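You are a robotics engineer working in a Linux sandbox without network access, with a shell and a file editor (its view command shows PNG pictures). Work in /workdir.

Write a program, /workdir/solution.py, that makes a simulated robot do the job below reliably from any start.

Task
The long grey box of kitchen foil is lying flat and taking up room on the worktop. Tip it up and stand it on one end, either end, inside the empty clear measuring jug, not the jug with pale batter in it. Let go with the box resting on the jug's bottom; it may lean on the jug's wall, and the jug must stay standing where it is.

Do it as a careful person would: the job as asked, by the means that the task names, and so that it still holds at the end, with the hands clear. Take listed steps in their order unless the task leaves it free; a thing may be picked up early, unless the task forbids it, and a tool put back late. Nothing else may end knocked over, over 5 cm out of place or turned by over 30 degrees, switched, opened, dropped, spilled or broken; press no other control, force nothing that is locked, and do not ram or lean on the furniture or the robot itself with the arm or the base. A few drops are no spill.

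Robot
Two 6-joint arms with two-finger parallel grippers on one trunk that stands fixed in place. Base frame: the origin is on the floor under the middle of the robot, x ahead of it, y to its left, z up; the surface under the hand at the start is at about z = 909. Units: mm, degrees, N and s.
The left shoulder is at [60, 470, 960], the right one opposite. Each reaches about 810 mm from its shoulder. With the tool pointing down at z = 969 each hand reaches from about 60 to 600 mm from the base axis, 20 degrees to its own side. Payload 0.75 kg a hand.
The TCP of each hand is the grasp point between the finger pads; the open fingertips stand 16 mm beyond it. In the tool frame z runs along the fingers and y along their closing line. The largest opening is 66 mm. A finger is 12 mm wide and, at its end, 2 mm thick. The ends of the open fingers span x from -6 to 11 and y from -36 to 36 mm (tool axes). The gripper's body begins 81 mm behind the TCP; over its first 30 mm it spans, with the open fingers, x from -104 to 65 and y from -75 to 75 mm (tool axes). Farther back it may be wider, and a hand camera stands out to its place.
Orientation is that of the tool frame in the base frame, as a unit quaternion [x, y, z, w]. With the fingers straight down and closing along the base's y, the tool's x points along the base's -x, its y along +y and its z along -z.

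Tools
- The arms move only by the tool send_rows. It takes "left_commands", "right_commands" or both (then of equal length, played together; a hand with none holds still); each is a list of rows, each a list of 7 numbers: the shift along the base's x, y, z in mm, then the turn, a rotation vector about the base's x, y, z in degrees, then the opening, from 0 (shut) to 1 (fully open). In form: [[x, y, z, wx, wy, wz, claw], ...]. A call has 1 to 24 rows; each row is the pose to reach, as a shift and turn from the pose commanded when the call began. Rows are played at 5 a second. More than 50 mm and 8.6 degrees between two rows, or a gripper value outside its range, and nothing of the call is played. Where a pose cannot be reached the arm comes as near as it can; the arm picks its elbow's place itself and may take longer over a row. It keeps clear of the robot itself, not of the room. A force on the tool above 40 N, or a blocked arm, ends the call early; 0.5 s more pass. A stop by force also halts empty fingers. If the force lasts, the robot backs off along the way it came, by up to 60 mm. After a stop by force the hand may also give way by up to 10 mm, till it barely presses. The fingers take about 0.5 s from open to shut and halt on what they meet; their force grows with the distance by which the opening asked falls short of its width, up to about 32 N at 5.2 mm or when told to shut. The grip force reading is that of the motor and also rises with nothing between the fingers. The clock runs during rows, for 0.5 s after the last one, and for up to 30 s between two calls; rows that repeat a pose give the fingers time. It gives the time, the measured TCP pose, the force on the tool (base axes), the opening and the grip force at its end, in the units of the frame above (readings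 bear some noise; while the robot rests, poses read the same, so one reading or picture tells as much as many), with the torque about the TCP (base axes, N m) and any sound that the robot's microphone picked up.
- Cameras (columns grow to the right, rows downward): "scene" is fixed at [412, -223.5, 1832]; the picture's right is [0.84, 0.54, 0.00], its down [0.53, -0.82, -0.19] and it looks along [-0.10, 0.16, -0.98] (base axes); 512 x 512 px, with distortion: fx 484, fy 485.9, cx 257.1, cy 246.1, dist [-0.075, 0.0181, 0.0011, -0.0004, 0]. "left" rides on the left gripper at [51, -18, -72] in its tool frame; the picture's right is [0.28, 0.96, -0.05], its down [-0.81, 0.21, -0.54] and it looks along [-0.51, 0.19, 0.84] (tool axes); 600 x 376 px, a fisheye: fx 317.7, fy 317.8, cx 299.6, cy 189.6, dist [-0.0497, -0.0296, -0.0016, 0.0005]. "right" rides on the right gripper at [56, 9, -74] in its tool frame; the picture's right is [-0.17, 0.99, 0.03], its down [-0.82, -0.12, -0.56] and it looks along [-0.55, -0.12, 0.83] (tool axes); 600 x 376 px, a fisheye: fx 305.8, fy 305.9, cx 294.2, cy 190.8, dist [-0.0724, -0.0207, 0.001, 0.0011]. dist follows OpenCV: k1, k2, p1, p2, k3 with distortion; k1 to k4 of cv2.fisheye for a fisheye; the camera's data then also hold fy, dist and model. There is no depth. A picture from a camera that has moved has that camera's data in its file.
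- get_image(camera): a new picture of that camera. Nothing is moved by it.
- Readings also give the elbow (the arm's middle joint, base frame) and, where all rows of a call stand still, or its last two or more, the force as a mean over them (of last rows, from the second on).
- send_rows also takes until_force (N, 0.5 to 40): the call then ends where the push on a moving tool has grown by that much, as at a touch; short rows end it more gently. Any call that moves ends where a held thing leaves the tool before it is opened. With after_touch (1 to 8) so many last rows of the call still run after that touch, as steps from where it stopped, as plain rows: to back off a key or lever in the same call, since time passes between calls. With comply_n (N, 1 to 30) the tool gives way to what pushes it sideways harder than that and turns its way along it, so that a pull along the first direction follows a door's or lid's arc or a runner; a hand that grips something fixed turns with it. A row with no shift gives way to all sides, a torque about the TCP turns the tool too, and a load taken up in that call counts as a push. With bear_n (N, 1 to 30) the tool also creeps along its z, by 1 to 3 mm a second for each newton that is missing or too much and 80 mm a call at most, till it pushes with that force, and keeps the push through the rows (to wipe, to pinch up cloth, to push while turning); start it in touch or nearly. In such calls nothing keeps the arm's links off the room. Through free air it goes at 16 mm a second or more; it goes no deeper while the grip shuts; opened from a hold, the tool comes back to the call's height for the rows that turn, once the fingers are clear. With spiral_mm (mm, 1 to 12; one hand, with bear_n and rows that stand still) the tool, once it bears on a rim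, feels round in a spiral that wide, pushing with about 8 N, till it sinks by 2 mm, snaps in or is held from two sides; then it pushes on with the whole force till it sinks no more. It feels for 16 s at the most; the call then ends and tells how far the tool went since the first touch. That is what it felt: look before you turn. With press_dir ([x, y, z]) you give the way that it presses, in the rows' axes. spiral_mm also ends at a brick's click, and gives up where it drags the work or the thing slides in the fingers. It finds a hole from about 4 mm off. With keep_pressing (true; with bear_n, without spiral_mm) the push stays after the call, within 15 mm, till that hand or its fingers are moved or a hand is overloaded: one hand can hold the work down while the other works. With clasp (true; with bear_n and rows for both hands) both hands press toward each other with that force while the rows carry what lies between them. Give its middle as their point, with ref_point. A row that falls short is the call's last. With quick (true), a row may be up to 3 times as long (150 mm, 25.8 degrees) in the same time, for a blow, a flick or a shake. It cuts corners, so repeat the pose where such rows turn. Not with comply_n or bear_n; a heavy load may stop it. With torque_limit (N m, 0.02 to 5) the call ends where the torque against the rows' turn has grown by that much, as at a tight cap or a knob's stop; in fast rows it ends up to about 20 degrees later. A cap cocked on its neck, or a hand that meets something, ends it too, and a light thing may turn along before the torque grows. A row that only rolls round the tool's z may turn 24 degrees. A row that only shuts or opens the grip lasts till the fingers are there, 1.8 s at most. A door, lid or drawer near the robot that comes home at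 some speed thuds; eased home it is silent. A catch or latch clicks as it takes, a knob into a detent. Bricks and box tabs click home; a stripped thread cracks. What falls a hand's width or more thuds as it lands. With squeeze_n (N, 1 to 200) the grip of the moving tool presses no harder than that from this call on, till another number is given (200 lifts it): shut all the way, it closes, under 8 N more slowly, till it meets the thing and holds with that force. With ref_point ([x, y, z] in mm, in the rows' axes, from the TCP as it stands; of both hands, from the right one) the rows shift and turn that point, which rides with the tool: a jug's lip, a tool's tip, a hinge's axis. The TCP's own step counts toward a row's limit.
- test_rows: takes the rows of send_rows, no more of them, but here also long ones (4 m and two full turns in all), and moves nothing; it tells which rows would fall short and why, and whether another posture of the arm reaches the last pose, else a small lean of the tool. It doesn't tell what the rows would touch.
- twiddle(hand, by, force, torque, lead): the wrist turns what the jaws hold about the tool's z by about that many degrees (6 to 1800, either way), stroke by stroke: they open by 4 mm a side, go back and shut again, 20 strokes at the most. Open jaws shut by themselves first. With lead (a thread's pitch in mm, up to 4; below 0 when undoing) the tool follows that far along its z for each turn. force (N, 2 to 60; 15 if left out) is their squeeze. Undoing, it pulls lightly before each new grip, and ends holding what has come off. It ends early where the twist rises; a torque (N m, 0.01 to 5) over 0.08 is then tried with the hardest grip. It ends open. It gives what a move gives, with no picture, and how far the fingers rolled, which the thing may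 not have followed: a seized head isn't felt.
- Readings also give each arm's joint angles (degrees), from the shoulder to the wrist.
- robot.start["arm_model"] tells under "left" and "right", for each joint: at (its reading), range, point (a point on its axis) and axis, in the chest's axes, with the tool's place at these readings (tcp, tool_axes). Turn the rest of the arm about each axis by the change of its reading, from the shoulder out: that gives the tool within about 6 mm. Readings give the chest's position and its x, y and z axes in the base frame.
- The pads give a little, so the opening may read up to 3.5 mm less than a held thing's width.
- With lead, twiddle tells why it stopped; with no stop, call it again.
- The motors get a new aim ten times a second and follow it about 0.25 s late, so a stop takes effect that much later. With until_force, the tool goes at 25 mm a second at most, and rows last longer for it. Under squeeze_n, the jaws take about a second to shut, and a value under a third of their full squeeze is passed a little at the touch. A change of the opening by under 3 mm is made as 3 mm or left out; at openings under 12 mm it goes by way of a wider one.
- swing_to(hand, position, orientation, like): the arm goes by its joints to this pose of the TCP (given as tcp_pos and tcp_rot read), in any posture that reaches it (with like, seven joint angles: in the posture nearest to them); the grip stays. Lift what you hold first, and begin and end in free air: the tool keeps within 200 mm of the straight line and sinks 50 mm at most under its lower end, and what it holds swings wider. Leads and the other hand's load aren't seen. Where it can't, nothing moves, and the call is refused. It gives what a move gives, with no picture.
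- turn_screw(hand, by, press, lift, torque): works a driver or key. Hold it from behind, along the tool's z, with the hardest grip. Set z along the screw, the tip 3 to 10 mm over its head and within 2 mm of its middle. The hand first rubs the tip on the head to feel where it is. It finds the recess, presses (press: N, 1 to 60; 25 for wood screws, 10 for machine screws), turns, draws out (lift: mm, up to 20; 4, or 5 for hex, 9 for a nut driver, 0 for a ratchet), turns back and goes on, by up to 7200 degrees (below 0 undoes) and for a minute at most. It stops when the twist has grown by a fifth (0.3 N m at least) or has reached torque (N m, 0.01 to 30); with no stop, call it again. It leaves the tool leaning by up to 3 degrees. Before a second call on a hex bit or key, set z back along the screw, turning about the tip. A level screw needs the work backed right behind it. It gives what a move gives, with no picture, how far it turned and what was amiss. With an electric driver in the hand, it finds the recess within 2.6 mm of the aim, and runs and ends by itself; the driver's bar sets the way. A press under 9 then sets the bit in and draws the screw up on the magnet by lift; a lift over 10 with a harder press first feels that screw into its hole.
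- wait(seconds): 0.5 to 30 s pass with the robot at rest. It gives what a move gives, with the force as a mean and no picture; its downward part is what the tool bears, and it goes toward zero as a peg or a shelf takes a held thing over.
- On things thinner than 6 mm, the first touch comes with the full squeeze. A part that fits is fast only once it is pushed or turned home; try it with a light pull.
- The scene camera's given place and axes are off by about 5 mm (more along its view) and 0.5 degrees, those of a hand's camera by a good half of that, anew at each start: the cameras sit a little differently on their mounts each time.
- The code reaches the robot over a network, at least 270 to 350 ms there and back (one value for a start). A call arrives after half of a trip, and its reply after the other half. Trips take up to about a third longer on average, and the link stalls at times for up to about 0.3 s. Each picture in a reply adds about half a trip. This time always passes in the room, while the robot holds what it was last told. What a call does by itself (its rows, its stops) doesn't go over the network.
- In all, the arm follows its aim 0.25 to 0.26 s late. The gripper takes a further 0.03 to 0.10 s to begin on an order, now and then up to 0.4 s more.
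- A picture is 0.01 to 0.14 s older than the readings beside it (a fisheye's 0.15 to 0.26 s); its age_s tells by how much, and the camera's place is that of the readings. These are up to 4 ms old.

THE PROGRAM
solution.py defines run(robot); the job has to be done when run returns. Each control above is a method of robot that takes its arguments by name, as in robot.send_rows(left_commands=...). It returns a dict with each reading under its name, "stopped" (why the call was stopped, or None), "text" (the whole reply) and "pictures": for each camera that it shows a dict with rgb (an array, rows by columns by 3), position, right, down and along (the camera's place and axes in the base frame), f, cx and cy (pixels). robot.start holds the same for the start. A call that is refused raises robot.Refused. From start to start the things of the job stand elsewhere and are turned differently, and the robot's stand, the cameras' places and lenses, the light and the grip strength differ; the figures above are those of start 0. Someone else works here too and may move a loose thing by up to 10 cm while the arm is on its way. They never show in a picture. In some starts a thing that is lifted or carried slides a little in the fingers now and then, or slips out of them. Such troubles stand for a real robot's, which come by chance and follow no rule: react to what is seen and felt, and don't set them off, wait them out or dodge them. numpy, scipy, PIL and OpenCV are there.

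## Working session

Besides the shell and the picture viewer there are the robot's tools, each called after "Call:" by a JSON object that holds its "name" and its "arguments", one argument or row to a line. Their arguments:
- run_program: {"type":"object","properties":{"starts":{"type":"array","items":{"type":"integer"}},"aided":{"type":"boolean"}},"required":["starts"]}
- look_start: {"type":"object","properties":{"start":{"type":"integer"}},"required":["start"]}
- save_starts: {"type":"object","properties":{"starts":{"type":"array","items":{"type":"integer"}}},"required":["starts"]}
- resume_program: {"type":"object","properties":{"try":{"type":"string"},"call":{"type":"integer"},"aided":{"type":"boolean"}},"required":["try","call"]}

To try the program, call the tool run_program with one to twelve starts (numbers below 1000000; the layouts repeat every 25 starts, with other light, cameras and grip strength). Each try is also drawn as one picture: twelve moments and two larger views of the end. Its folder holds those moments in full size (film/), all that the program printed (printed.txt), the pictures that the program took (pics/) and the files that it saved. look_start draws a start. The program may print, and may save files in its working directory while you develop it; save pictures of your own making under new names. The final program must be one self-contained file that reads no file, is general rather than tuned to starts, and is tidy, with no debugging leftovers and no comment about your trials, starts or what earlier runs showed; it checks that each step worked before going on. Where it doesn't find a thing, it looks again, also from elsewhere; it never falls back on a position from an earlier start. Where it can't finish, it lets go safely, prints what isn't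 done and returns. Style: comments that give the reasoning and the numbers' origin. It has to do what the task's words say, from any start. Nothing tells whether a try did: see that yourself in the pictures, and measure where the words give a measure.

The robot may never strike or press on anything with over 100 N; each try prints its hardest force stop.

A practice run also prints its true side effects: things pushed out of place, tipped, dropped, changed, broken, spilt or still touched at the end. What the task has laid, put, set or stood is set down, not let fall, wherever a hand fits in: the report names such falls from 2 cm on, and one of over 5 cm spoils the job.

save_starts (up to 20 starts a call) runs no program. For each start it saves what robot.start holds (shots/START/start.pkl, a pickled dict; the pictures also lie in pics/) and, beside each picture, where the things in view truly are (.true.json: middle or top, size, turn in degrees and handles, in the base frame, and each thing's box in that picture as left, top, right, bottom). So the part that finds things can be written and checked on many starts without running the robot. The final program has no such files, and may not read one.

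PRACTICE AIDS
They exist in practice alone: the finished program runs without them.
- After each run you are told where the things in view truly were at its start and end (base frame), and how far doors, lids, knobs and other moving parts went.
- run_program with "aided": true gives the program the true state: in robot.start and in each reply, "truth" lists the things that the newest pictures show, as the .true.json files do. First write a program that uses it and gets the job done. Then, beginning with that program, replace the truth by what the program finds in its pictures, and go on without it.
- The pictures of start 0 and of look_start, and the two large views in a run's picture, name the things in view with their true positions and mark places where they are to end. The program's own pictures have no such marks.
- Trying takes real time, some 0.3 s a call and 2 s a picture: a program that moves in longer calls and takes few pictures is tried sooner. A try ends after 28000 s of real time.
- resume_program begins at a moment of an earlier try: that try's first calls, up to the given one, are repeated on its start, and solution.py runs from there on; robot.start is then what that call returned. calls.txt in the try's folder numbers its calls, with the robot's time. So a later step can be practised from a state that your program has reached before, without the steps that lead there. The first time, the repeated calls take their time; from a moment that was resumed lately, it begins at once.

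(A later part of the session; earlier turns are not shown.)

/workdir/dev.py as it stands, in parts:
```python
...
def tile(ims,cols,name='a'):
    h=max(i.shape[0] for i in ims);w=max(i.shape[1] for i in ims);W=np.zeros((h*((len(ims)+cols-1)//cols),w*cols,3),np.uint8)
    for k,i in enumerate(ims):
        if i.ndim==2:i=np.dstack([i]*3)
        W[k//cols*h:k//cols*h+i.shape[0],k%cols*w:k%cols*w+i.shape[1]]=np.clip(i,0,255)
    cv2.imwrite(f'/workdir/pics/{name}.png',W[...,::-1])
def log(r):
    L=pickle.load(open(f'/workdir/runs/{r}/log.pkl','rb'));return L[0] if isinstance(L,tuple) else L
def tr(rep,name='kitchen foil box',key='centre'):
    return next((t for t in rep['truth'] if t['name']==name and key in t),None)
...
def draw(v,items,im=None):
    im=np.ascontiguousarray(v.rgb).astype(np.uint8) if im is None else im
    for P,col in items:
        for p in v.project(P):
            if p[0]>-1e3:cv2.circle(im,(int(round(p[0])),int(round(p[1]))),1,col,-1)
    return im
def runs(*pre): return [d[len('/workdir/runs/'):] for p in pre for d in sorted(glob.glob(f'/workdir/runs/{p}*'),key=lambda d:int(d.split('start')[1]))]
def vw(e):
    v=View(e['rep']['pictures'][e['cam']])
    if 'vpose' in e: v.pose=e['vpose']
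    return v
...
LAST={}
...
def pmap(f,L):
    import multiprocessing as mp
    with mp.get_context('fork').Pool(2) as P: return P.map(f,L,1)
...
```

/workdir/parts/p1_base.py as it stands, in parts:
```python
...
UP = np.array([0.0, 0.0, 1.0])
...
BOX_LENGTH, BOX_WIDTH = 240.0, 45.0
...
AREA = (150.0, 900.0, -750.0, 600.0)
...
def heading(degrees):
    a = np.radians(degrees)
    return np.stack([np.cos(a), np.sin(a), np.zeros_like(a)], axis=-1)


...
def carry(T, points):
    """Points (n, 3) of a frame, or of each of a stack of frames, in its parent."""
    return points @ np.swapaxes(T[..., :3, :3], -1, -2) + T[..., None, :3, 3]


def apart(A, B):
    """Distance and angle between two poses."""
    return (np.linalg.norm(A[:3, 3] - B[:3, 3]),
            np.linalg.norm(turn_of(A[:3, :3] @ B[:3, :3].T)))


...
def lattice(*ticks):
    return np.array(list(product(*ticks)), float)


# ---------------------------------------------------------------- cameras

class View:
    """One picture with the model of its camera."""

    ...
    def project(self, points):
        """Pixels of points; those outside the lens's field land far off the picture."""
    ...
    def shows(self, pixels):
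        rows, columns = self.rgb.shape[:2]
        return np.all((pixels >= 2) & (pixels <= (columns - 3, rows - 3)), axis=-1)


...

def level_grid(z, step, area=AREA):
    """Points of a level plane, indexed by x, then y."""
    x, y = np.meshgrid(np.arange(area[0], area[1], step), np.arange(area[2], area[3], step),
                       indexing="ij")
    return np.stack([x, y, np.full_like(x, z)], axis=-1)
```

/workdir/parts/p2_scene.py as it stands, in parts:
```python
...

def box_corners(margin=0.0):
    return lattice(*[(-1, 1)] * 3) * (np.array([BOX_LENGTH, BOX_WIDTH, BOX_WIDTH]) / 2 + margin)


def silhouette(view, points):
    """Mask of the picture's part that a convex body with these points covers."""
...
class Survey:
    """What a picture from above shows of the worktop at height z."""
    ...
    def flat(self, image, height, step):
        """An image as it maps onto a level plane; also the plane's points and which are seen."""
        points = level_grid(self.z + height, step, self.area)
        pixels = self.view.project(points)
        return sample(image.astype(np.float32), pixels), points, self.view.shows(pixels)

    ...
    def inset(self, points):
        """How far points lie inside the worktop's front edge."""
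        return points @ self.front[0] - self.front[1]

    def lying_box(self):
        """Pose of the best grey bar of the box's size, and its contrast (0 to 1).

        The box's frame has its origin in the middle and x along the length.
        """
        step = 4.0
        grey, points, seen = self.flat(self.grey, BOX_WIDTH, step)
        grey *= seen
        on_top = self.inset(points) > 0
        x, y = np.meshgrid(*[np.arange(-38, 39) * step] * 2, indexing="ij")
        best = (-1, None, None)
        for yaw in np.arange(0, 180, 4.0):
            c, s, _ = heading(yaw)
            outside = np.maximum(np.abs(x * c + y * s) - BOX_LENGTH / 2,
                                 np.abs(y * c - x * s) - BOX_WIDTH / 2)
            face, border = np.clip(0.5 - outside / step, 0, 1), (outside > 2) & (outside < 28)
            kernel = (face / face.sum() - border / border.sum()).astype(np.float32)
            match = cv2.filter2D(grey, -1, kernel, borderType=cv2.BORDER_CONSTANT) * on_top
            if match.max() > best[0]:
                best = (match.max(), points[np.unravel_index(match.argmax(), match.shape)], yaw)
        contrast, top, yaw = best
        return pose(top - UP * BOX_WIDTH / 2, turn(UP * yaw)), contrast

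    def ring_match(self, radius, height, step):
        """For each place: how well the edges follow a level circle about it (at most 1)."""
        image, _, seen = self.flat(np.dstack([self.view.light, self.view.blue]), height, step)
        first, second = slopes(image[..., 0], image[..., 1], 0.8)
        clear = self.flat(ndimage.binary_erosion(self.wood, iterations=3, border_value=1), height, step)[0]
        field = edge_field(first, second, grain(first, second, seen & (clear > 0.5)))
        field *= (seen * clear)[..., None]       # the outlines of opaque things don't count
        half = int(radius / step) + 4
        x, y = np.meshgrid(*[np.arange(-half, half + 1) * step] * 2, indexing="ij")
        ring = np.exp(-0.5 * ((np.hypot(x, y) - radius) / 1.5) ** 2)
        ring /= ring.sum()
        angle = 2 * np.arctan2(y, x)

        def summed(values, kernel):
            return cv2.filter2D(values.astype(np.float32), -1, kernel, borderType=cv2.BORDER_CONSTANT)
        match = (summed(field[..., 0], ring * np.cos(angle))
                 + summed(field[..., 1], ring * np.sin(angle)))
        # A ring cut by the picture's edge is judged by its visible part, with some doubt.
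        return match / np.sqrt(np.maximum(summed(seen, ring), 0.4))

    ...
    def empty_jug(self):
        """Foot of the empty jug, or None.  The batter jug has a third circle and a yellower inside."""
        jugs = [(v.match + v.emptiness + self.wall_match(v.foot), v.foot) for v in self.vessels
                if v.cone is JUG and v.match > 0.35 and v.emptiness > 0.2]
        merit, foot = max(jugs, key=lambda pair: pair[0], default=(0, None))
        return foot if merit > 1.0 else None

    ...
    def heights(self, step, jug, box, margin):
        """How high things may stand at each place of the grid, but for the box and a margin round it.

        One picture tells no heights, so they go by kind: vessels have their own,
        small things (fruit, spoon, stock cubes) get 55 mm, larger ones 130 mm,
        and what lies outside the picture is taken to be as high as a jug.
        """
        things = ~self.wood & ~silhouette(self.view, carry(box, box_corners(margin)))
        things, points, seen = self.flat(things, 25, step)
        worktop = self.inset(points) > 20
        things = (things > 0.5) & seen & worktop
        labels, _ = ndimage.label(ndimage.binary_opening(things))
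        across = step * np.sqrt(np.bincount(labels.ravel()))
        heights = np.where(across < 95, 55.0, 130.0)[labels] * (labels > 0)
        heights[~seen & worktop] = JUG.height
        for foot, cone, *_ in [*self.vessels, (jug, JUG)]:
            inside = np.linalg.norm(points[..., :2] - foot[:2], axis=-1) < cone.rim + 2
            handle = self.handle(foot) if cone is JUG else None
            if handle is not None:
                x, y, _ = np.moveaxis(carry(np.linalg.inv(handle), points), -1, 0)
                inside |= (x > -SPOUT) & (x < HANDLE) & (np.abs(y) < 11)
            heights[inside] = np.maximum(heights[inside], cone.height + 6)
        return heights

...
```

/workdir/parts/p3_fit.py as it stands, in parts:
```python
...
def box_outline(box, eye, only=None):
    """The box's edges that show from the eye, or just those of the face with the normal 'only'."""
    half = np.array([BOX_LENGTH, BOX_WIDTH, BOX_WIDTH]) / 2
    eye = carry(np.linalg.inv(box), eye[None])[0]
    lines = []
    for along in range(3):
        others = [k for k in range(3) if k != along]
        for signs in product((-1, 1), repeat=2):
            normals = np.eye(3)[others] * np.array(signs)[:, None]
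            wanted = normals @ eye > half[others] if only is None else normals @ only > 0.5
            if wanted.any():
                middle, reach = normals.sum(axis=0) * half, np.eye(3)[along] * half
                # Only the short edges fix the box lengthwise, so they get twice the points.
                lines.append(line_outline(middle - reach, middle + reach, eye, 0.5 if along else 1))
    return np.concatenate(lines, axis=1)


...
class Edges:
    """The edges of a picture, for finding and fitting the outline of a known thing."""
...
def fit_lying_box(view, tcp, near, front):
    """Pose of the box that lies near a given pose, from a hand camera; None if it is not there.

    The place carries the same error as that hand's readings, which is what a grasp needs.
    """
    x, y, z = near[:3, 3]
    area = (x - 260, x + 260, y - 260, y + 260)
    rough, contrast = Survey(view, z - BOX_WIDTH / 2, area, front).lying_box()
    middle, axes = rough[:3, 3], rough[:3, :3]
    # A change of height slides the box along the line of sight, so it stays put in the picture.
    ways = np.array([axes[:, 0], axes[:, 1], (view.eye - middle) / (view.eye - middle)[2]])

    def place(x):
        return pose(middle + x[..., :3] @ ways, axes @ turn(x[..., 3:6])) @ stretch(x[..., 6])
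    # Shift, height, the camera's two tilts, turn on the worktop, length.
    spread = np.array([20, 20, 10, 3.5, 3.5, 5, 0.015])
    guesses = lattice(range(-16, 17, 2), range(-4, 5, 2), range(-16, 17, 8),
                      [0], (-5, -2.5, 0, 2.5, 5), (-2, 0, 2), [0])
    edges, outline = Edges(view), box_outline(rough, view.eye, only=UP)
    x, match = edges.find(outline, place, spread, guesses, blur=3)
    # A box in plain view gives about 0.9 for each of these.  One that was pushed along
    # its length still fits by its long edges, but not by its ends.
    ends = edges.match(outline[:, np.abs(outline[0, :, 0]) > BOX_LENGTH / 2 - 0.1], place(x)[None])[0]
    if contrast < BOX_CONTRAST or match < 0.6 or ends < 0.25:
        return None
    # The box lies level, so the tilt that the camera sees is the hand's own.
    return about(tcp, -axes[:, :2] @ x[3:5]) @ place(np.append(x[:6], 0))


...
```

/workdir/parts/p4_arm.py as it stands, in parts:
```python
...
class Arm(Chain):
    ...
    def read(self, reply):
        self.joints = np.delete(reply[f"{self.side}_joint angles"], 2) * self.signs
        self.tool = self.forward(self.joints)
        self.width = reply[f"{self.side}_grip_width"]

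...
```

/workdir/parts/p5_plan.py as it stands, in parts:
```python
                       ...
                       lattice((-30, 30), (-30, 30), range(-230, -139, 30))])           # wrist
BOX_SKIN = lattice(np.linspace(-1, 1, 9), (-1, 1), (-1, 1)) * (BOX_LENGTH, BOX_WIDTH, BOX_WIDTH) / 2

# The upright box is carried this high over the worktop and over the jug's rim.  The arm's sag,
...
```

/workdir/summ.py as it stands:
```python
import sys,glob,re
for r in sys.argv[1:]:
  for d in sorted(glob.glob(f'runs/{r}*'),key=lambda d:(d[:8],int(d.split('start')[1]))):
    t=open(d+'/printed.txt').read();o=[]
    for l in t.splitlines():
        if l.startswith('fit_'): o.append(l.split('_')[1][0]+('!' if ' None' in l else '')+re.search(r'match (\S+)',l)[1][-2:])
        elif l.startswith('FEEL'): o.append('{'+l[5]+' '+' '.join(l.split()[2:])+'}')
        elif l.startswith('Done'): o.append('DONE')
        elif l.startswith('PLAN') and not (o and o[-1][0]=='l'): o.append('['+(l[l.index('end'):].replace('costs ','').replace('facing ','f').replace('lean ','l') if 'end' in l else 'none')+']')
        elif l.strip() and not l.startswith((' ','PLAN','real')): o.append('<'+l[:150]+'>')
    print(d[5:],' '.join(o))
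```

Call:
{"name": "run_program", "arguments": {
  "starts": [17,19,29,33,27,28,31,32,35,36,37,38],
  "aided": true
}}

```text
start 17: the program ran to its end; ended at 95 s after 59 calls; force stops 0; side effects: none; picture: runs/012_start17/film.png
truly, at the start (base frame, mm): kitchen foil box middle [459.0, -311.0, 935.0], turned 73.0 degrees; measuring jug top [504.0, -8.0, 916.0], turned 83.0 degrees; measuring jug middle [506.0, 7.0, 985.0], turned 83.0 degrees; stock cubes box middle [427.0, -551.0, 937.0], turned 92.0 degrees; dessert spoon middle [639.0, 72.0, 918.0], turned 59.0 degrees; batter jug middle [623.0, -455.0, 985.0], turned -97.0 degrees; orange half middle [637.0, -36.0, 930.0], turned 84.0 degrees; orange half middle [618.0, -181.0, 930.0], turned 126.0 degrees; tumbler middle [684.0, -303.0, 959.0], turned 93.0 degrees
truly, at the end (base frame, mm): kitchen foil box middle [503.0, -5.0, 1036.0], turned -70.0 degrees; measuring jug top [504.0, -8.0, 916.0], turned 83.0 degrees; stock cubes box middle [427.0, -551.0, 937.0], turned 92.0 degrees; batter jug middle [623.0, -455.0, 985.0], turned -97.0 degrees; tumbler middle [684.0, -303.0, 959.0], turned 93.0 degrees
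truly, parts that move: waffle iron switch slides from 0 (shut) to 2 (open) mm: -0 at the start, -0 to -0 on the way, -0 at the end; bowl cupboard left door turns from 0 (shut) to 100 (open) degrees: 0 at the start, 0 to 0 on the way, 0 at the end; preparation unit top drawer slides from 0 (shut) to 420 (open) mm: 0 at the start, 0 to 0 on the way, 0 at the end

start 19: the program ran to its end; ended at 78 s after 47 calls; force stops 0; side effects: none; picture: runs/012_start19/film.png
truly, at the start (base frame, mm): kitchen foil box middle [524.0, -296.0, 926.0], turned 87.0 degrees; measuring jug top [535.0, 14.0, 907.0], turned 87.0 degrees; stock cubes box middle [507.0, -549.0, 928.0], turned 57.0 degrees; batter jug middle [680.0, -426.0, 976.0], turned -93.0 degrees; tumbler middle [710.0, -262.0, 953.0], turned 36.0 degrees; orange half middle [658.0, -141.0, 921.0], turned 51.0 degrees; measuring jug middle [536.0, 28.0, 976.0], turned 87.0 degrees; rice bowl middle [669.0, 213.0, 929.0], turned 115.0 degrees; cereal bowl middle [768.0, 390.0, 935.0], turned 87.0 degrees
truly, at the end (base frame, mm): kitchen foil box middle [535.0, 15.0, 1028.0], turned 175.0 degrees; measuring jug top [535.0, 14.0, 907.0], turned 87.0 degrees; stock cubes box middle [507.0, -549.0, 928.0], turned 57.0 degrees; batter jug middle [680.0, -426.0, 976.0], turned -93.0 degrees
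truly, parts that move: waffle iron switch slides from 0 (shut) to 2 (open) mm: -0 at the start, -0 to -0 on the way, -0 at the end; bowl cupboard left door turns from 0 (shut) to 100 (open) degrees: 0 at the start, 0 to 0 on the way, 0 at the end; preparation unit top drawer slides from 0 (shut) to 420 (open) mm: 0 at the start, 0 to 0 on the way, 0 at the end

start 29: the program ran to its end; ended at 86 s after 55 calls; force stops 0; side effects: none; picture: runs/012_start29/film.png
truly, at the start (base frame, mm): kitchen foil box middle [460.0, -142.0, 936.0], turned 95.0 degrees; measuring jug top [444.0, 149.0, 918.0], turned 95.0 degrees; measuring jug middle [443.0, 164.0, 986.0], turned 95.0 degrees; orange half middle [563.0, 120.0, 931.0], turned 89.0 degrees; dessert spoon middle [602.0, 229.0, 920.0], turned 81.0 degrees; stock cubes box middle [489.0, -392.0, 939.0], turned 99.0 degrees; orange half middle [643.0, 61.0, 931.0], turned 97.0 degrees; tumbler middle [651.0, -57.0, 967.0], turned 50.0 degrees; rice bowl middle [549.0, 378.0, 939.0], turned 50.0 degrees; batter jug middle [654.0, -263.0, 986.0], turned -85.0 degrees
truly, at the end (base frame, mm): kitchen foil box middle [450.0, 147.0, 1038.0], turned 168.0 degrees; measuring jug top [444.0, 149.0, 918.0], turned 95.0 degrees; stock cubes box middle [489.0, -392.0, 939.0], turned 99.0 degrees; rice bowl middle [549.0, 378.0, 939.0], turned 50.0 degrees; cereal bowl middle [617.0, 557.0, 946.0], turned 95.0 degrees; measuring jug middle [443.0, 164.0, 986.0], turned 95.0 degrees; empty drink can middle [293.0, -799.0, 975.0], turned 135.0 degrees; empty drink can middle [203.0, -808.0, 975.0], turned 95.0 degrees; dessert spoon middle [602.0, 229.0, 920.0], turned 81.0 degrees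; batter jug middle [654.0, -263.0, 986.0], turned -85.0 degrees; preparation unit top drawer middle [472.0, 382.0, 766.0], slid to 0.0 (shut 0.0, open 420.0)
truly, parts that move: preparation unit top drawer slides from 0 (shut) to 420 (open) mm: 0 at the start, 0 to 0 on the way, 0 at the end; waffle iron switch slides from 0 (shut) to 2 (open) mm: -0 at the start, -0 to -0 on the way, -0 at the end; waffle iron lid turns from 0 (shut) to 102 (open) degrees: -0 at the start, -0 to -0 on the way, -0 at the end; bowl cupboard left door turns from 0 (shut) to 100 (open) degrees: 0 at the start, 0 to 0 on the way, 0 at the end

start 33: the program ran to its end; ended at 92 s after 47 calls; force stops 0; side effects: none; picture: runs/012_start33/film.png
truly, at the start (base frame, mm): kitchen foil box middle [483.0, -174.0, 926.0], turned 106.0 degrees; measuring jug top [453.0, 131.0, 907.0], turned 94.0 degrees; measuring jug middle [452.0, 146.0, 976.0], turned 94.0 degrees; tumbler middle [588.0, -122.0, 952.0], turned 130.0 degrees; dessert spoon middle [592.0, 231.0, 909.0], turned 69.0 degrees; orange half middle [632.0, 131.0, 921.0], turned 63.0 degrees; orange half middle [659.0, 46.0, 921.0], turned 66.0 degrees; stock cubes box middle [492.0, -422.0, 928.0], turned 94.0 degrees; rice bowl middle [583.0, 347.0, 929.0], turned 122.0 degrees; batter jug middle [651.0, -287.0, 976.0], turned -86.0 degrees
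truly, at the end (base frame, mm): kitchen foil box middle [494.0, -99.0, 926.0], turned 106.0 degrees; measuring jug top [453.0, 131.0, 907.0], turned 94.0 degrees; stock cubes box middle [492.0, -422.0, 928.0], turned 94.0 degrees; rice bowl middle [583.0, 347.0, 929.0], turned 122.0 degrees; cereal bowl middle [637.0, 534.0, 935.0], turned 94.0 degrees; empty drink can middle [274.0, -812.0, 965.0], turned 134.0 degrees; measuring jug middle [452.0, 146.0, 976.0], turned 94.0 degrees; dessert spoon middle [592.0, 231.0, 909.0], turned 69.0 degrees; batter jug middle [651.0, -287.0, 976.0], turned -86.0 degrees
truly, parts that move: waffle iron switch slides from 0 (shut) to 2 (open) mm: -0 at the start, -0 to -0 on the way, -0 at the end

start 27: the program ran to its end; ended at 107 s after 65 calls; force stops 0; side effects: none; picture: runs/012_start27/film.png
truly, at the start (base frame, mm): kitchen foil box middle [426.0, -270.0, 936.0], turned 71.0 degrees; measuring jug top [474.0, 26.0, 918.0], turned 84.0 degrees; measuring jug middle [475.0, 41.0, 986.0], turned 84.0 degrees; stock cubes box middle [406.0, -511.0, 939.0], turned 108.0 degrees; batter jug middle [594.0, -420.0, 986.0], turned -96.0 degrees; tumbler middle [608.0, -274.0, 962.0], turned 35.0 degrees; dessert spoon middle [650.0, 127.0, 920.0], turned 72.0 degrees; orange half middle [586.0, -108.0, 931.0], turned 47.0 degrees; orange half middle [670.0, -23.0, 931.0], turned 114.0 degrees; rice bowl middle [646.0, 252.0, 939.0], turned 100.0 degrees
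truly, at the end (base frame, mm): kitchen foil box middle [476.0, 22.0, 1038.0], turned 45.0 degrees; measuring jug top [474.0, 26.0, 918.0], turned 84.0 degrees; stock cubes box middle [406.0, -511.0, 939.0], turned 108.0 degrees; batter jug middle [594.0, -420.0, 986.0], turned -96.0 degrees; tumbler middle [608.0, -274.0, 962.0], turned 35.0 degrees; side plate middle [594.0, -692.0, 925.0], turned 84.0 degrees; rice bowl middle [646.0, 252.0, 939.0], turned 100.0 degrees
truly, parts that move: waffle iron switch slides from 0 (shut) to 2 (open) mm: -0 at the start, -0 to -0 on the way, -0 at the end; bowl cupboard left door turns from 0 (shut) to 100 (open) degrees: 0 at the start, 0 to 0 on the way, 0 at the end; preparation unit top drawer slides from 0 (shut) to 420 (open) mm: 0 at the start, 0 to 0 on the way, 0 at the end

start 28: the program ran to its end; ended at 77 s after 47 calls; force stops 0; side effects: none; picture: runs/012_start28/film.png
truly, at the start (base frame, mm): kitchen foil box middle [443.0, -265.0, 930.0], turned 94.0 degrees; measuring jug top [426.0, 36.0, 911.0], turned 91.0 degrees; measuring jug middle [426.0, 51.0, 980.0], turned 91.0 degrees; stock cubes box middle [448.0, -520.0, 932.0], turned 72.0 degrees; batter jug middle [607.0, -389.0, 980.0], turned -89.0 degrees; orange half middle [559.0, -114.0, 925.0], turned 45.0 degrees; dessert spoon middle [618.0, 113.0, 913.0], turned 81.0 degrees; rice bowl middle [537.0, 236.0, 933.0], turned 139.0 degrees; tumbler middle [656.0, -203.0, 955.0], turned 139.0 degrees; orange half middle [621.0, 29.0, 925.0], turned 72.0 degrees
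truly, at the end (base frame, mm): kitchen foil box middle [429.0, 38.0, 1031.0], turned 165.0 degrees; stock cubes box middle [448.0, -520.0, 932.0], turned 72.0 degrees; batter jug middle [607.0, -389.0, 980.0], turned -89.0 degrees; cereal bowl middle [627.0, 431.0, 939.0], turned 91.0 degrees; rice bowl middle [537.0, 236.0, 933.0], turned 139.0 degrees; side plate middle [643.0, -659.0, 919.0], turned 91.0 degrees
truly, parts that move: waffle iron switch slides from 0 (shut) to 2 (open) mm: -0 at the start, -0 to -0 on the way, -0 at the end; bowl cupboard left door turns from 0 (shut) to 100 (open) degrees: 0 at the start, 0 to 0 on the way, 0 at the end; preparation unit top drawer slides from 0 (shut) to 420 (open) mm: 0 at the start, 0 to 0 on the way, 0 at the end

start 31: the program ran to its end; ended at 73 s after 48 calls; force stops 0; side effects: none; picture: runs/012_start31/film.png
truly, at the start (base frame, mm): kitchen foil box middle [429.0, -238.0, 934.0], turned 73.0 degrees; measuring jug top [459.0, 73.0, 915.0], turned 85.0 degrees; measuring jug middle [460.0, 88.0, 984.0], turned 85.0 degrees; stock cubes box middle [405.0, -464.0, 936.0], turned 55.0 degrees; batter jug middle [589.0, -370.0, 984.0], turned -95.0 degrees; orange half middle [553.0, -43.0, 929.0], turned 39.0 degrees; tumbler middle [639.0, -237.0, 961.0], turned 25.0 degrees; orange half middle [604.0, 57.0, 929.0], turned 83.0 degrees; dessert spoon middle [676.0, 138.0, 917.0], turned 80.0 degrees; rice bowl middle [587.0, 306.0, 936.0], turned 59.0 degrees; waffle iron switch middle [716.0, -414.0, 931.0], slid to -0.0 (shut 0.0, open 2.0)
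truly, at the end (base frame, mm): kitchen foil box middle [455.0, 79.0, 1035.0], turned -154.0 degrees; stock cubes box middle [405.0, -464.0, 936.0], turned 55.0 degrees; batter jug middle [589.0, -370.0, 984.0], turned -95.0 degrees; rice bowl middle [587.0, 306.0, 936.0], turned 59.0 degrees; side plate middle [594.0, -642.0, 923.0], turned 85.0 degrees; cereal bowl middle [704.0, 443.0, 943.0], turned 85.0 degrees; tumbler middle [639.0, -237.0, 961.0], turned 25.0 degrees; measuring jug middle [460.0, 88.0, 984.0], turned 85.0 degrees
truly, parts that move: waffle iron switch slides from 0 (shut) to 2 (open) mm: -0 at the start, -0 to -0 on the way, -0 at the end; waffle iron lid turns from 0 (shut) to 102 (open) degrees: -0 at the start, -0 to -0 on the way, -0 at the end; preparation unit top drawer slides from 0 (shut) to 420 (open) mm: 0 at the start, 0 to 0 on the way, 0 at the end

start 32: the program ran to its end; ended at 78 s after 49 calls; force stops 0; side effects: none; picture: runs/012_start32/film.png
truly, at the start (base frame, mm): kitchen foil box middle [498.0, -228.0, 939.0], turned 79.0 degrees; measuring jug top [467.0, 69.0, 921.0], turned 97.0 degrees; measuring jug middle [466.0, 84.0, 989.0], turned 97.0 degrees; empty drink can middle [252.0, -894.0, 972.0], turned 97.0 degrees; empty drink can middle [341.0, -883.0, 972.0], turned 137.0 degrees; orange half middle [581.0, -39.0, 934.0], turned 150.0 degrees; rice bowl middle [546.0, 319.0, 942.0], turned 61.0 degrees; dessert spoon middle [645.0, 214.0, 923.0], turned 122.0 degrees; orange half middle [654.0, 73.0, 934.0], turned 136.0 degrees; stock cubes box middle [541.0, -467.0, 942.0], turned 64.0 degrees; tumbler middle [633.0, -121.0, 963.0], turned 78.0 degrees
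truly, at the end (base frame, mm): kitchen foil box middle [473.0, 68.0, 1041.0], turned -70.0 degrees; measuring jug top [467.0, 69.0, 921.0], turned 97.0 degrees; stock cubes box middle [541.0, -467.0, 942.0], turned 64.0 degrees; rice bowl middle [546.0, 319.0, 942.0], turned 61.0 degrees; cereal bowl middle [629.0, 482.0, 948.0], turned 97.0 degrees; batter jug middle [688.0, -337.0, 989.0], turned -83.0 degrees
truly, parts that move: waffle iron switch slides from 0 (shut) to 2 (open) mm: -0 at the start, -0 to -0 on the way, -0 at the end; preparation unit top drawer slides from 0 (shut) to 420 (open) mm: 0 at the start, 0 to 0 on the way, 0 at the end

start 35: the program ran to its end; ended at 77 s after 46 calls; force stops 0; side effects: none; picture: runs/012_start35/film.png
truly, at the start (base frame, mm): kitchen foil box middle [471.0, -214.0, 937.0], turned 80.0 degrees; measuring jug top [471.0, 89.0, 918.0], turned 88.0 degrees; measuring jug middle [471.0, 103.0, 987.0], turned 88.0 degrees; stock cubes box middle [452.0, -458.0, 939.0], turned 83.0 degrees; orange half middle [573.0, -21.0, 932.0], turned 120.0 degrees; orange half middle [601.0, 97.0, 932.0], turned 49.0 degrees; batter jug middle [629.0, -346.0, 987.0], turned -92.0 degrees; tumbler middle [672.0, -170.0, 962.0], turned 104.0 degrees; rice bowl middle [574.0, 316.0, 940.0], turned 122.0 degrees; dessert spoon middle [685.0, 212.0, 920.0], turned 100.0 degrees
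truly, at the end (base frame, mm): kitchen foil box middle [471.0, 89.0, 1038.0], turned 165.0 degrees; measuring jug top [471.0, 89.0, 918.0], turned 88.0 degrees; stock cubes box middle [452.0, -458.0, 939.0], turned 83.0 degrees; rice bowl middle [574.0, 316.0, 940.0], turned 122.0 degrees; batter jug middle [629.0, -346.0, 987.0], turned -92.0 degrees; cereal bowl middle [692.0, 473.0, 946.0], turned 88.0 degrees; side plate middle [652.0, -616.0, 926.0], turned 88.0 degrees; empty drink can middle [206.0, -834.0, 969.0], turned 128.0 degrees; measuring jug middle [471.0, 104.0, 987.0], turned 88.0 degrees
truly, parts that move: waffle iron switch slides from 0 (shut) to 2 (open) mm: -0 at the start, -0 to -0 on the way, -0 at the end; preparation unit top drawer slides from 0 (shut) to 420 (open) mm: 0 at the start, 0 to 0 on the way, 0 at the end

start 36: the program ran to its end; ended at 74 s after 46 calls; force stops 0; side effects: none; picture: runs/012_start36/film.png
truly, at the start (base frame, mm): kitchen foil box middle [435.0, -230.0, 932.0], turned 81.0 degrees; measuring jug top [445.0, 69.0, 913.0], turned 87.0 degrees; measuring jug middle [445.0, 84.0, 982.0], turned 87.0 degrees; tumbler middle [534.0, -174.0, 961.0], turned 57.0 degrees; stock cubes box middle [406.0, -487.0, 934.0], turned 103.0 degrees; batter jug middle [591.0, -369.0, 982.0], turned -93.0 degrees; orange half middle [599.0, -102.0, 927.0], turned 89.0 degrees; orange half middle [624.0, 33.0, 927.0], turned 78.0 degrees; dessert spoon middle [645.0, 150.0, 915.0], turned 114.0 degrees; rice bowl middle [570.0, 277.0, 934.0], turned 52.0 degrees
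truly, at the end (base frame, mm): kitchen foil box middle [441.0, 70.0, 1033.0], turned 123.0 degrees; measuring jug top [445.0, 69.0, 913.0], turned 87.0 degrees; stock cubes box middle [406.0, -487.0, 934.0], turned 103.0 degrees; batter jug middle [591.0, -369.0, 982.0], turned -93.0 degrees; rice bowl middle [570.0, 277.0, 934.0], turned 52.0 degrees; side plate middle [606.0, -641.0, 921.0], turned 87.0 degrees; tumbler middle [534.0, -174.0, 961.0], turned 57.0 degrees; cereal bowl middle [676.0, 447.0, 941.0], turned 87.0 degrees; measuring jug middle [446.0, 84.0, 982.0], turned 87.0 degrees
truly, parts that move: waffle iron switch slides from 0 (shut) to 2 (open) mm: -0 at the start, -0 to -0 on the way, -0 at the end; waffle iron lid turns from 0 (shut) to 102 (open) degrees: -0 at the start, -0 to -0 on the way, -0 at the end; preparation unit top drawer slides from 0 (shut) to 420 (open) mm: 0 at the start, 0 to 0 on the way, 0 at the end

start 37: the program ran to its end; ended at 73 s after 46 calls; force stops 0; side effects: none; picture: runs/012_start37/film.png
truly, at the start (base frame, mm): kitchen foil box middle [467.0, -183.0, 937.0], turned 73.0 degrees; measuring jug top [476.0, 125.0, 918.0], turned 90.0 degrees; empty drink can middle [242.0, -807.0, 970.0], turned 130.0 degrees; empty drink can middle [152.0, -807.0, 970.0], turned 90.0 degrees; measuring jug middle [476.0, 139.0, 987.0], turned 90.0 degrees; bread bin lid middle [263.0, -1021.0, 1031.0], turned to -0.0 degrees (shut 0.0, open 78.0); strawberry middle [638.0, -774.0, 935.0], turned 62.0 degrees; dessert spoon middle [602.0, 242.0, 920.0], turned 97.0 degrees; orange half middle [593.0, -5.0, 932.0], turned 92.0 degrees; strawberry middle [665.0, -806.0, 935.0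], turned 179.0 degrees; saucer middle [662.0, -784.0, 926.0], turned 90.0 degrees; stock cubes box middle [480.0, -414.0, 939.0], turned 137.0 degrees; strawberry middle [679.0, -770.0, 935.0], turned -61.0 degrees; bread bin middle [264.0, -1088.0, 1008.0], turned -180.0 degrees; slice of bread middle [552.0, -1035.0, 921.0]; orange half middle [664.0, 126.0, 932.0], turned 42.0 degrees
truly, at the end (base frame, mm): kitchen foil box middle [474.0, 126.0, 1038.0], turned -79.0 degrees; measuring jug top [476.0, 125.0, 918.0], turned 90.0 degrees; stock cubes box middle [480.0, -414.0, 939.0], turned 137.0 degrees; rice bowl middle [605.0, 378.0, 939.0], turned 116.0 degrees; empty drink can middle [242.0, -807.0, 970.0], turned 130.0 degrees; batter jug middle [649.0, -304.0, 987.0], turned -90.0 degrees; measuring jug middle [476.0, 139.0, 987.0], turned 90.0 degrees; dessert spoon middle [602.0, 242.0, 920.0], turned 97.0 degrees; cereal bowl middle [683.0, 516.0, 946.0], turned 90.0 degrees; empty drink can middle [152.0, -807.0, 970.0], turned 90.0 degrees; side plate middle [680.0, -574.0, 926.0], turned 90.0 degrees
truly, parts that move: bread bin lid turns from 0 (shut) to 78 (open) degrees: -0 at the start, -0 to -0 on the way, -0 at the end; waffle iron switch slides from 0 (shut) to 2 (open) mm: -0 at the start, -0 to -0 on the way, -0 at the end; preparation unit top drawer slides from 0 (shut) to 420 (open) mm: 0 at the start, 0 to 0 on the way, 0 at the end

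start 38: the program ran to its end; ended at 75 s after 46 calls; force stops 0; side effects: none; picture: runs/012_start38/film.png
truly, at the start (base frame, mm): kitchen foil box middle [437.0, -262.0, 925.0], turned 71.0 degrees; measuring jug top [438.0, 52.0, 907.0], turned 89.0 degrees; measuring jug middle [439.0, 67.0, 975.0], turned 89.0 degrees; tumbler middle [569.0, -201.0, 951.0], turned 68.0 degrees; dessert spoon middle [604.0, 162.0, 909.0], turned 146.0 degrees; batter jug middle [598.0, -382.0, 975.0], turned -91.0 degrees; stock cubes box middle [430.0, -507.0, 928.0], turned 101.0 degrees; rice bowl middle [550.0, 293.0, 928.0], turned 42.0 degrees; orange half middle [649.0, 46.0, 920.0], turned 123.0 degrees; orange half middle [640.0, -77.0, 920.0], turned 122.0 degrees
truly, at the end (base frame, mm): kitchen foil box middle [438.0, 41.0, 1027.0], turned 87.0 degrees; measuring jug top [438.0, 52.0, 907.0], turned 89.0 degrees; stock cubes box middle [430.0, -507.0, 928.0], turned 101.0 degrees; batter jug middle [598.0, -382.0, 975.0], turned -91.0 degrees; rice bowl middle [550.0, 293.0, 928.0], turned 42.0 degrees; cereal bowl middle [657.0, 437.0, 934.0], turned 89.0 degrees; tumbler middle [569.0, -201.0, 951.0], turned 68.0 degrees; side plate middle [622.0, -652.0, 915.0], turned 89.0 degrees
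truly, parts that move: waffle iron switch slides from 0 (shut) to 2 (open) mm: -0 at the start, -0 to -0 on the way, -0 at the end; waffle iron lid turns from 0 (shut) to 102 (open) degrees: -0 at the start, -0 to -0 on the way, -0 at the end; preparation unit top drawer slides from 0 (shut) to 420 (open) mm: 0 at the start, 0 to 0 on the way, 0 at the end
```

```bash
cd /workdir; python summ.py 012 | cut -c1-520
```

```text
012_start17 [end -108 s 80 tilt 0 0.0 0.0 0.2 f18 l6] l95 l93 <Setback: the box is no longer where it was> [end -108 s 80 tilt 0 0.0 0.0 0.2 f18 l6] l94 l94 {F 7 11 8 7} h79 j58 h93 u57 u57 {F 11 11 8 7} u44 {T 8 9 8 3 -0 1} u51 DONE
012_start19 [end 88 s 80 tilt 0 0.0 0.0 0.5 f65 l6] l94 l94 {F 11 7 7 9} h89 j60 h92 u67 u59 {F 10 9 7 8} u57 {T 9 9 3 0 0} u55 DONE
012_start27 [end 72 s 80 tilt 10 0.0 4.8 0.2 f71 l6] l92 l92 {F 9 8 10 6} <ODD ['time: 28.6', "right joints allow a turn about the tool's z of: [30.0, -310.0]", 'stopped in row 6 (right hand): the held thing left the tool; th> <Setback: a move of the right arm ended early (stopped in row 6 (right hand): the held thing left the tool; the commanded pose is now the measured one)> [end 72 s 80 tilt 10 0.0 4.8 0.2 f71 l6] l93 l91 {F 8 9 9 6} h87 j57 h93 u56 u55 {F 7 9 9 11} u62 {T 9 6 -0 1} u35 DONE
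012_start28 [end 96 s 80 tilt 0 0.0 0.0 0.4 f73 l0] l96 l95 {F 9 6 10 7} h91 j55 h95 u63 u61 {F 10 12 7 9} u63 {T 9 8 5 0 -0} u57 DONE
012_start29 [end -84 s 80 tilt 0 0.0 0.0 1.0 f39 l18] l92 l!74 <Setback: the box is no longer where it was> [end 92 s 80 tilt 0 0.0 0.0 0.9 f79 l18] l94 l94 {F 8 10 7 10} h91 j63 h90 u60 u59 {F 8 8 11 10} u59 {T 13 2 1} u60 DONE
012_start31 [end -108 s 80 tilt 0 0.0 0.0 0.5 f25 l12] l87 l93 {F 7 9 9 8} h89 j56 h89 u56 u59 {F 11 11 9 8} u53 {T 8 7 8 -0 -0} u48 DONE
012_start32 [end -100 s 80 tilt 0 0.0 0.0 0.3 f25 l12] l95 l94 {F 9 8 8 10} h93 j53 h94 u54 u48 {F 9 4 6 8 9 10} u50 {T 8 8 1 -0} u52 DONE
012_start33 [end 108 s 80 tilt 10 0.6 0.1 0.6 f77 l12] l93 l88 <Setback: the box is no longer where it was> [end -72 s -60 tilt 20 1.3 1.3 0.0 FETCH] l!67 <Setback: the box is no longer where it was> [end -72 s -60 tilt 20 1.3 1.3 0.0 FETCH] l!58 <Setback: the box is no longer where it was> [end -72 s -60 tilt 20 1.3 1.3 0.0 FETCH] l!58 <Setback: the box is no longer where it was> [end -72 s -60 tilt 20 1.3 1.3 0.0 FETCH] l!58 <Setback: the box is no longer where it was> [end -72 s -60 tilt 20 1.3 1.3 0.0 FETCH] l!
012_start35 [end 80 s 80 tilt 0 0.0 0.0 0.5 f73 l6] l94 l94 {F 10 9 9 7} h87 j56 h88 u65 u60 {F 9 7 9 9} u57 {T 11 8 2 2} u58 DONE
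012_start36 [end -100 s 80 tilt 0 0.0 0.1 0.3 f26 l6] l94 l94 {F 8 8 10 10} h93 j58 h95 u64 u59 {F 5 13 6 11} u49 {T 9 7 1 -1} u55 DONE
012_start37 [end -108 s 80 tilt 0 0.0 0.0 0.9 f35 l18] l95 l93 {F 9 11 7 8} h66 j58 h87 u64 u57 {F 14 3 9 7} u47 {T 12 13 0 -1} u52 DONE
012_start38 [end -108 s 80 tilt 0 0.0 0.0 0.2 f26 l6] l95 l94 {F 8 10 9 8} h93 j54 h93 u50 u53 {F 11 6 9 9} u49 {T 8 7 -0 1} u45 DONE
```

```bash
cd /workdir && python - <<'E'
from dev import *
L=log('012_start33')
F=[e for e in L if e['kind']=='fit_lying_box'];ims=[]
S=[e for e in L if e['kind']=='pic' and e['cam']=='scene'][1];sv=Survey(vw(S),910.);B,c=sv.lying_box();j=sv.empty_jug()
for e in F[1:4]:
    v=vw(e);ims.append(draw(v,[(carry(e['args'][1],box_outline(e['args'][1],v.eye,UP)[0]),(255,0,0))]))
    x,y,z=e['args'][1][:3,3];print(Survey(v,z-22.5,(x-260,x+260,y-260,y+260),e['args'][2]).lying_box(),e['args'][1][:3,3])
H=sv.heights(6.,j,B,9);im=np.dstack([255-H*1.3]*3).astype(np.uint8);im=cv2.resize(im,None,fx=3,fy=3,interpolation=cv2.INTER_NEAREST)
P=(carry(B,box_corners()[[0,2,6,4]])[:,:2]-(AREA[0],AREA[2]))/2+1;cv2.polylines(im,[P[:,::-1].round().astype(np.int32)],True,(255,0,0))
ims+= [vw(S).rgb[60:436],im[::-1,::-1][:,50:650]]
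print(sv.vessels)
tile(ims,3)
E
```

```text
(array([[  -0.3,   -1. ,    0. ,  501.9],
       [   1. ,   -0.3,    0. , -134.5],
       [   0. ,    0. ,    1. ,  921.8],
       [   0. ,    0. ,    0. ,    1. ]]), np.float32(0.8606067)) [ 489.9 -174.5  921.8]
(array([[ -0.3,  -1. ,   0. , 482. ],
       [  1. ,  -0.3,   0. , -54. ],
       [  0. ,   0. ,   1. , 932.5],
       [  0. ,   0. ,   0. ,   1. ]]), np.float32(0.3634992)) [ 486.  -106.   932.5]
(array([[ -0.3,  -1. ,   0. , 486. ],
       [  1. ,  -0.3,   0. , -66. ],
       [  0. ,   0. ,   1. , 932.5],
       [  0. ,   0. ,   0. ,   1. ]]), np.float32(0.35035974)) [ 486.  -106.   932.5]
[Vessel(foot=array([444., 124., 910.]), cone=Cone(foot=49.0, rim=60.0, height=145.0), match=np.float32(0.74618316), emptiness=np.float32(0.8155267)), Vessel(foot=array([ 580., -126.,  910.]), cone=Cone(foot=26.0, rim=34.0, height=98.0), match=np.float32(0.74526274), emptiness=np.float32(0.095269985)), Vessel(foot=array([ 644., -276.,  910.]), cone=Cone(foot=49.0, rim=60.0, height=145.0), match=np.float32(0.56389654), emptiness=np.float32(-0.31396627)), Vessel(foot=array([578., 302., 910.]), cone=Cone(foot=49.0, rim=60.0, height=145.0), match=np.float32(0.27248466), emptiness=np.float32(-0.1696848))]
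```

View /workdir/pics/a.png

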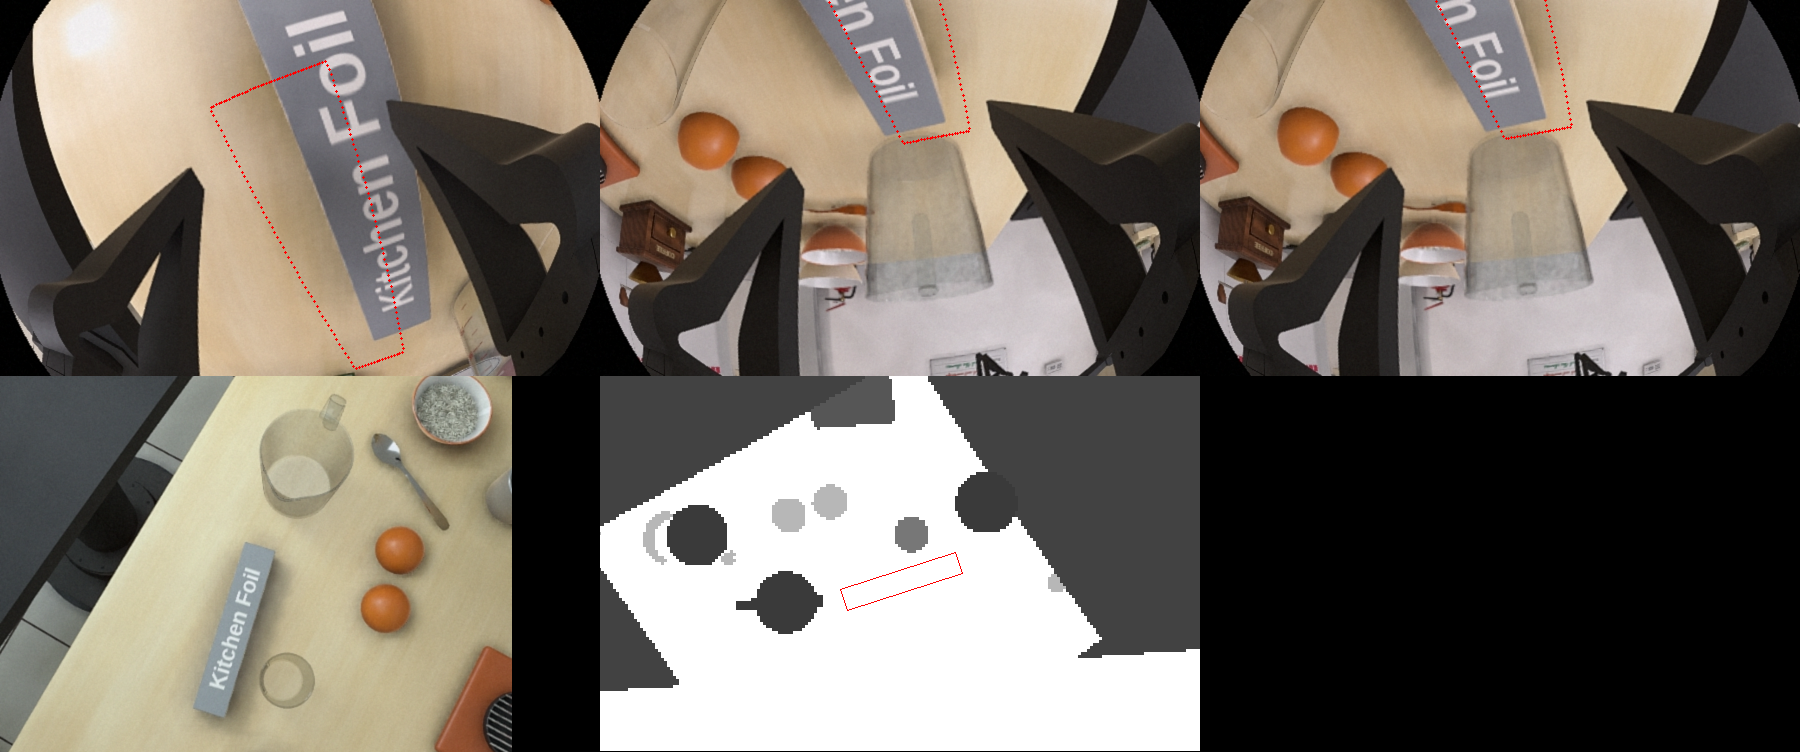

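```bash
cd /workdir && cat > ed.py <<'E'
def sub(f,a,b):
    f='/workdir/parts/'+f if '/' not in f else f
    s=open(f).read();assert s.count(a)==1,(f,a,s.count(a));open(f,'w').write(s.replace(a,b))
E
python - <<'E'
from ed import sub
f='p2_scene.py'
sub(f,'''    def lying_box(self):
        """Pose of the best grey bar of the box's size, and its contrast (0 to 1).

        The box's frame has its origin in the middle and x along the length.
        """
        step = 4.0
        grey, points, seen = self.flat(self.grey, BOX_WIDTH, step)
        grey *= seen
        on_top = self.inset(points) > 0
''','''    def lying_box(self, share=1.0):
        """Pose of the best grey bar of the box's size, and its contrast (0 to 1).

        The given share of it should be in view.  Its frame lies in its middle, with x along it.
        """
        def mean(part):
            return summed(grey * seen, part) / np.maximum(summed(seen, part), share * part.sum())
        step = 4.0
        grey, points, seen = self.flat(self.grey, BOX_WIDTH, step)
        on_top = self.inset(points) > 0
''')
sub(f,'''            kernel = (face / face.sum() - border / border.sum()).astype(np.float32)
            match = cv2.filter2D(grey, -1, kernel, borderType=cv2.BORDER_CONSTANT) * on_top
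''','''            match = (mean(face) - mean(border)) * on_top
''')
sub(f,'''        angle = 2 * np.arctan2(y, x)

        def summed(values, kernel):
            return cv2.filter2D(values.astype(np.float32), -1, kernel, borderType=cv2.BORDER_CONSTANT)
''','''        angle = 2 * np.arctan2(y, x)
''')
sub('p1_base.py','def level_grid(','''def summed(image, kernel):
    """For each place of an image, the sum of its values under a kernel that is centred there."""
    return cv2.filter2D(image.astype(np.float32), -1, kernel.astype(np.float32),
                        borderType=cv2.BORDER_CONSTANT)


def level_grid(''')
f='p3_fit.py'
sub(f,'''    rough, contrast = Survey(view, z - BOX_WIDTH / 2, area, front).lying_box()
''','''    share = view.shows(view.project(carry(near, BOX_SKIN))).mean()
    rough, contrast = Survey(view, z - BOX_WIDTH / 2, area, front).lying_box(max(0.8 * share, 0.25))
''')
sub(f,'''    edges, outline = Edges(view), box_outline(rough, view.eye, only=UP)
    x, match''','''    edges, outline = Edges(view), box_outline(rough, view.eye, only=UP)
    outline = outline[:, view.shows(view.project(carry(rough, outline[0])))]
    x, match''')
sub('p5_plan.py','BOX_SKIN = lattice(np.linspace(-1, 1, 9), (-1, 1), (-1, 1)) * (BOX_LENGTH, BOX_WIDTH, BOX_WIDTH) / 2\n','')
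sub('p1_base.py','''def box_corners(margin=0.0):
    return lattice(*[(-1, 1)] * 3) * (np.array([BOX_LENGTH, BOX_WIDTH, BOX_WIDTH]) / 2 + margin)


''','')
sub('p1_base.py','''    return np.array(list(product(*ticks)), float)
''','''    return np.array(list(product(*ticks)), float)


# The box's frame lies in its middle, with x along it.
BOX_HALF = np.array([BOX_LENGTH, BOX_WIDTH, BOX_WIDTH]) / 2
BOX_SKIN = lattice(np.linspace(-1, 1, 9), (-1, 1), (-1, 1)) * BOX_HALF       # points on its long edges
''')
sub('p2_scene.py','carry(box, box_corners(margin))','carry(box, BOX_SKIN * (1 + margin / BOX_HALF))')
sub('p2_scene.py','''        """Pose of the best grey bar of the box's size, and its contrast (0 to 1).

        The given share of it should be in view.  Its frame lies in its middle, with x along it.
        """''','''        """Pose and contrast (0 to 1) of the best grey bar of the box's size with this share of it in view."""''')
sub('p5_plan.py','box_corners()','BOX_SKIN')
s=open('/workdir/parts/p3_fit.py').read()
s=s.replace('    half = np.array([BOX_LENGTH, BOX_WIDTH, BOX_WIDTH]) / 2\n','').replace('> half[others]','> BOX_HALF[others]').replace('* half','* BOX_HALF')
open('/workdir/parts/p3_fit.py','w').write(s)
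E
echo "def box_corners(m=0): return lattice(*[(-1, 1)] * 3) * (BOX_HALF+m)" >> dev.py
cat > t17.py <<'E'
from dev import *
_lb=Survey.lying_box
def lb(s,*a):
    o=_lb(s,*a);LAST['c']=o[1];return o
Survey.lying_box=lb
def one(r):
    o=[]
    for e in log(r):
        if e['kind']=='fit_lying_box':
            t=time.time();b=fit_lying_box(vw(e),*e['args']);T=tr(e['rep']);w=heading(float(T['yaw']));F=np.array([w,np.cross(UP,w),UP])
            o.append('c%.0f m%.0f %s%s |'%(100*LAST['c'],100*LAST['m'],None if b is None else (F@(b[:3,3]-T['centre'])).round().astype(int),'' if b is not None and e['out'] is not None and apart(b,e['out'])[0]<2 else ' was %s'%(None if e['out'] is None else (F@(e['out'][:3,3]-T['centre'])).round().astype(int))))
    print(r[:3]+r[9:],*o,'%.1f'%(time.time()-t),flush=True)
pmap(one,runs(*sys.argv[1:]))
E
python t17.py 008 012 | tr -s ' '
```

```text
Traceback (most recent call last):
  File "<stdin>", line 50, in <module>
  File "/workdir/ed.py", line 3, in sub
    s=open(f).read();assert s.count(a)==1,(f,a,s.count(a));open(f,'w').write(s.replace(a,b))
                            ^^^^^^^^^^^^^
AssertionError: ('/workdir/parts/p1_base.py', 'def box_corners(margin=0.0):\n    return lattice(*[(-1, 1)] * 3) * (np.array([BOX_LENGTH, BOX_WIDTH, BOX_WIDTH]) / 2 + margin)\n\n\n', 0)
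multiprocessing.pool.RemoteTraceback: 
"""
Traceback (most recent call last):
  File "/workdir/t17.py", line 10, in one
    t=time.time();b=fit_lying_box(vw(e),*e['args']);T=tr(e['rep']);w=heading(float(T['yaw']));F=np.array([w,np.cross(UP,w),UP])
                    ~~~~~~~~~~~~~^^^^^^^^^^^^^^^^^^
  File "/workdir/parts/p3_fit.py", line 158, in fit_lying_box
    share = view.shows(view.project(carry(near, BOX_SKIN))).mean()
                                                ^^^^^^^^
NameError: name 'BOX_SKIN' is not defined
"""

The above exception was the direct cause of the following exception:

Traceback (most recent call last):
  File "/workdir/t17.py", line 13, in <module>
    pmap(one,runs(*sys.argv[1:]))
    ~~~~^^^^^^^^^^^^^^^^^^^^^^^^^
  File "/workdir/dev.py", line 47, in pmap
    with mp.get_context('fork').Pool(2) as P: return P.map(f,L,1)
                                                     ~~~~~^^^^^^^
NameError: name 'BOX_SKIN' is not defined
```

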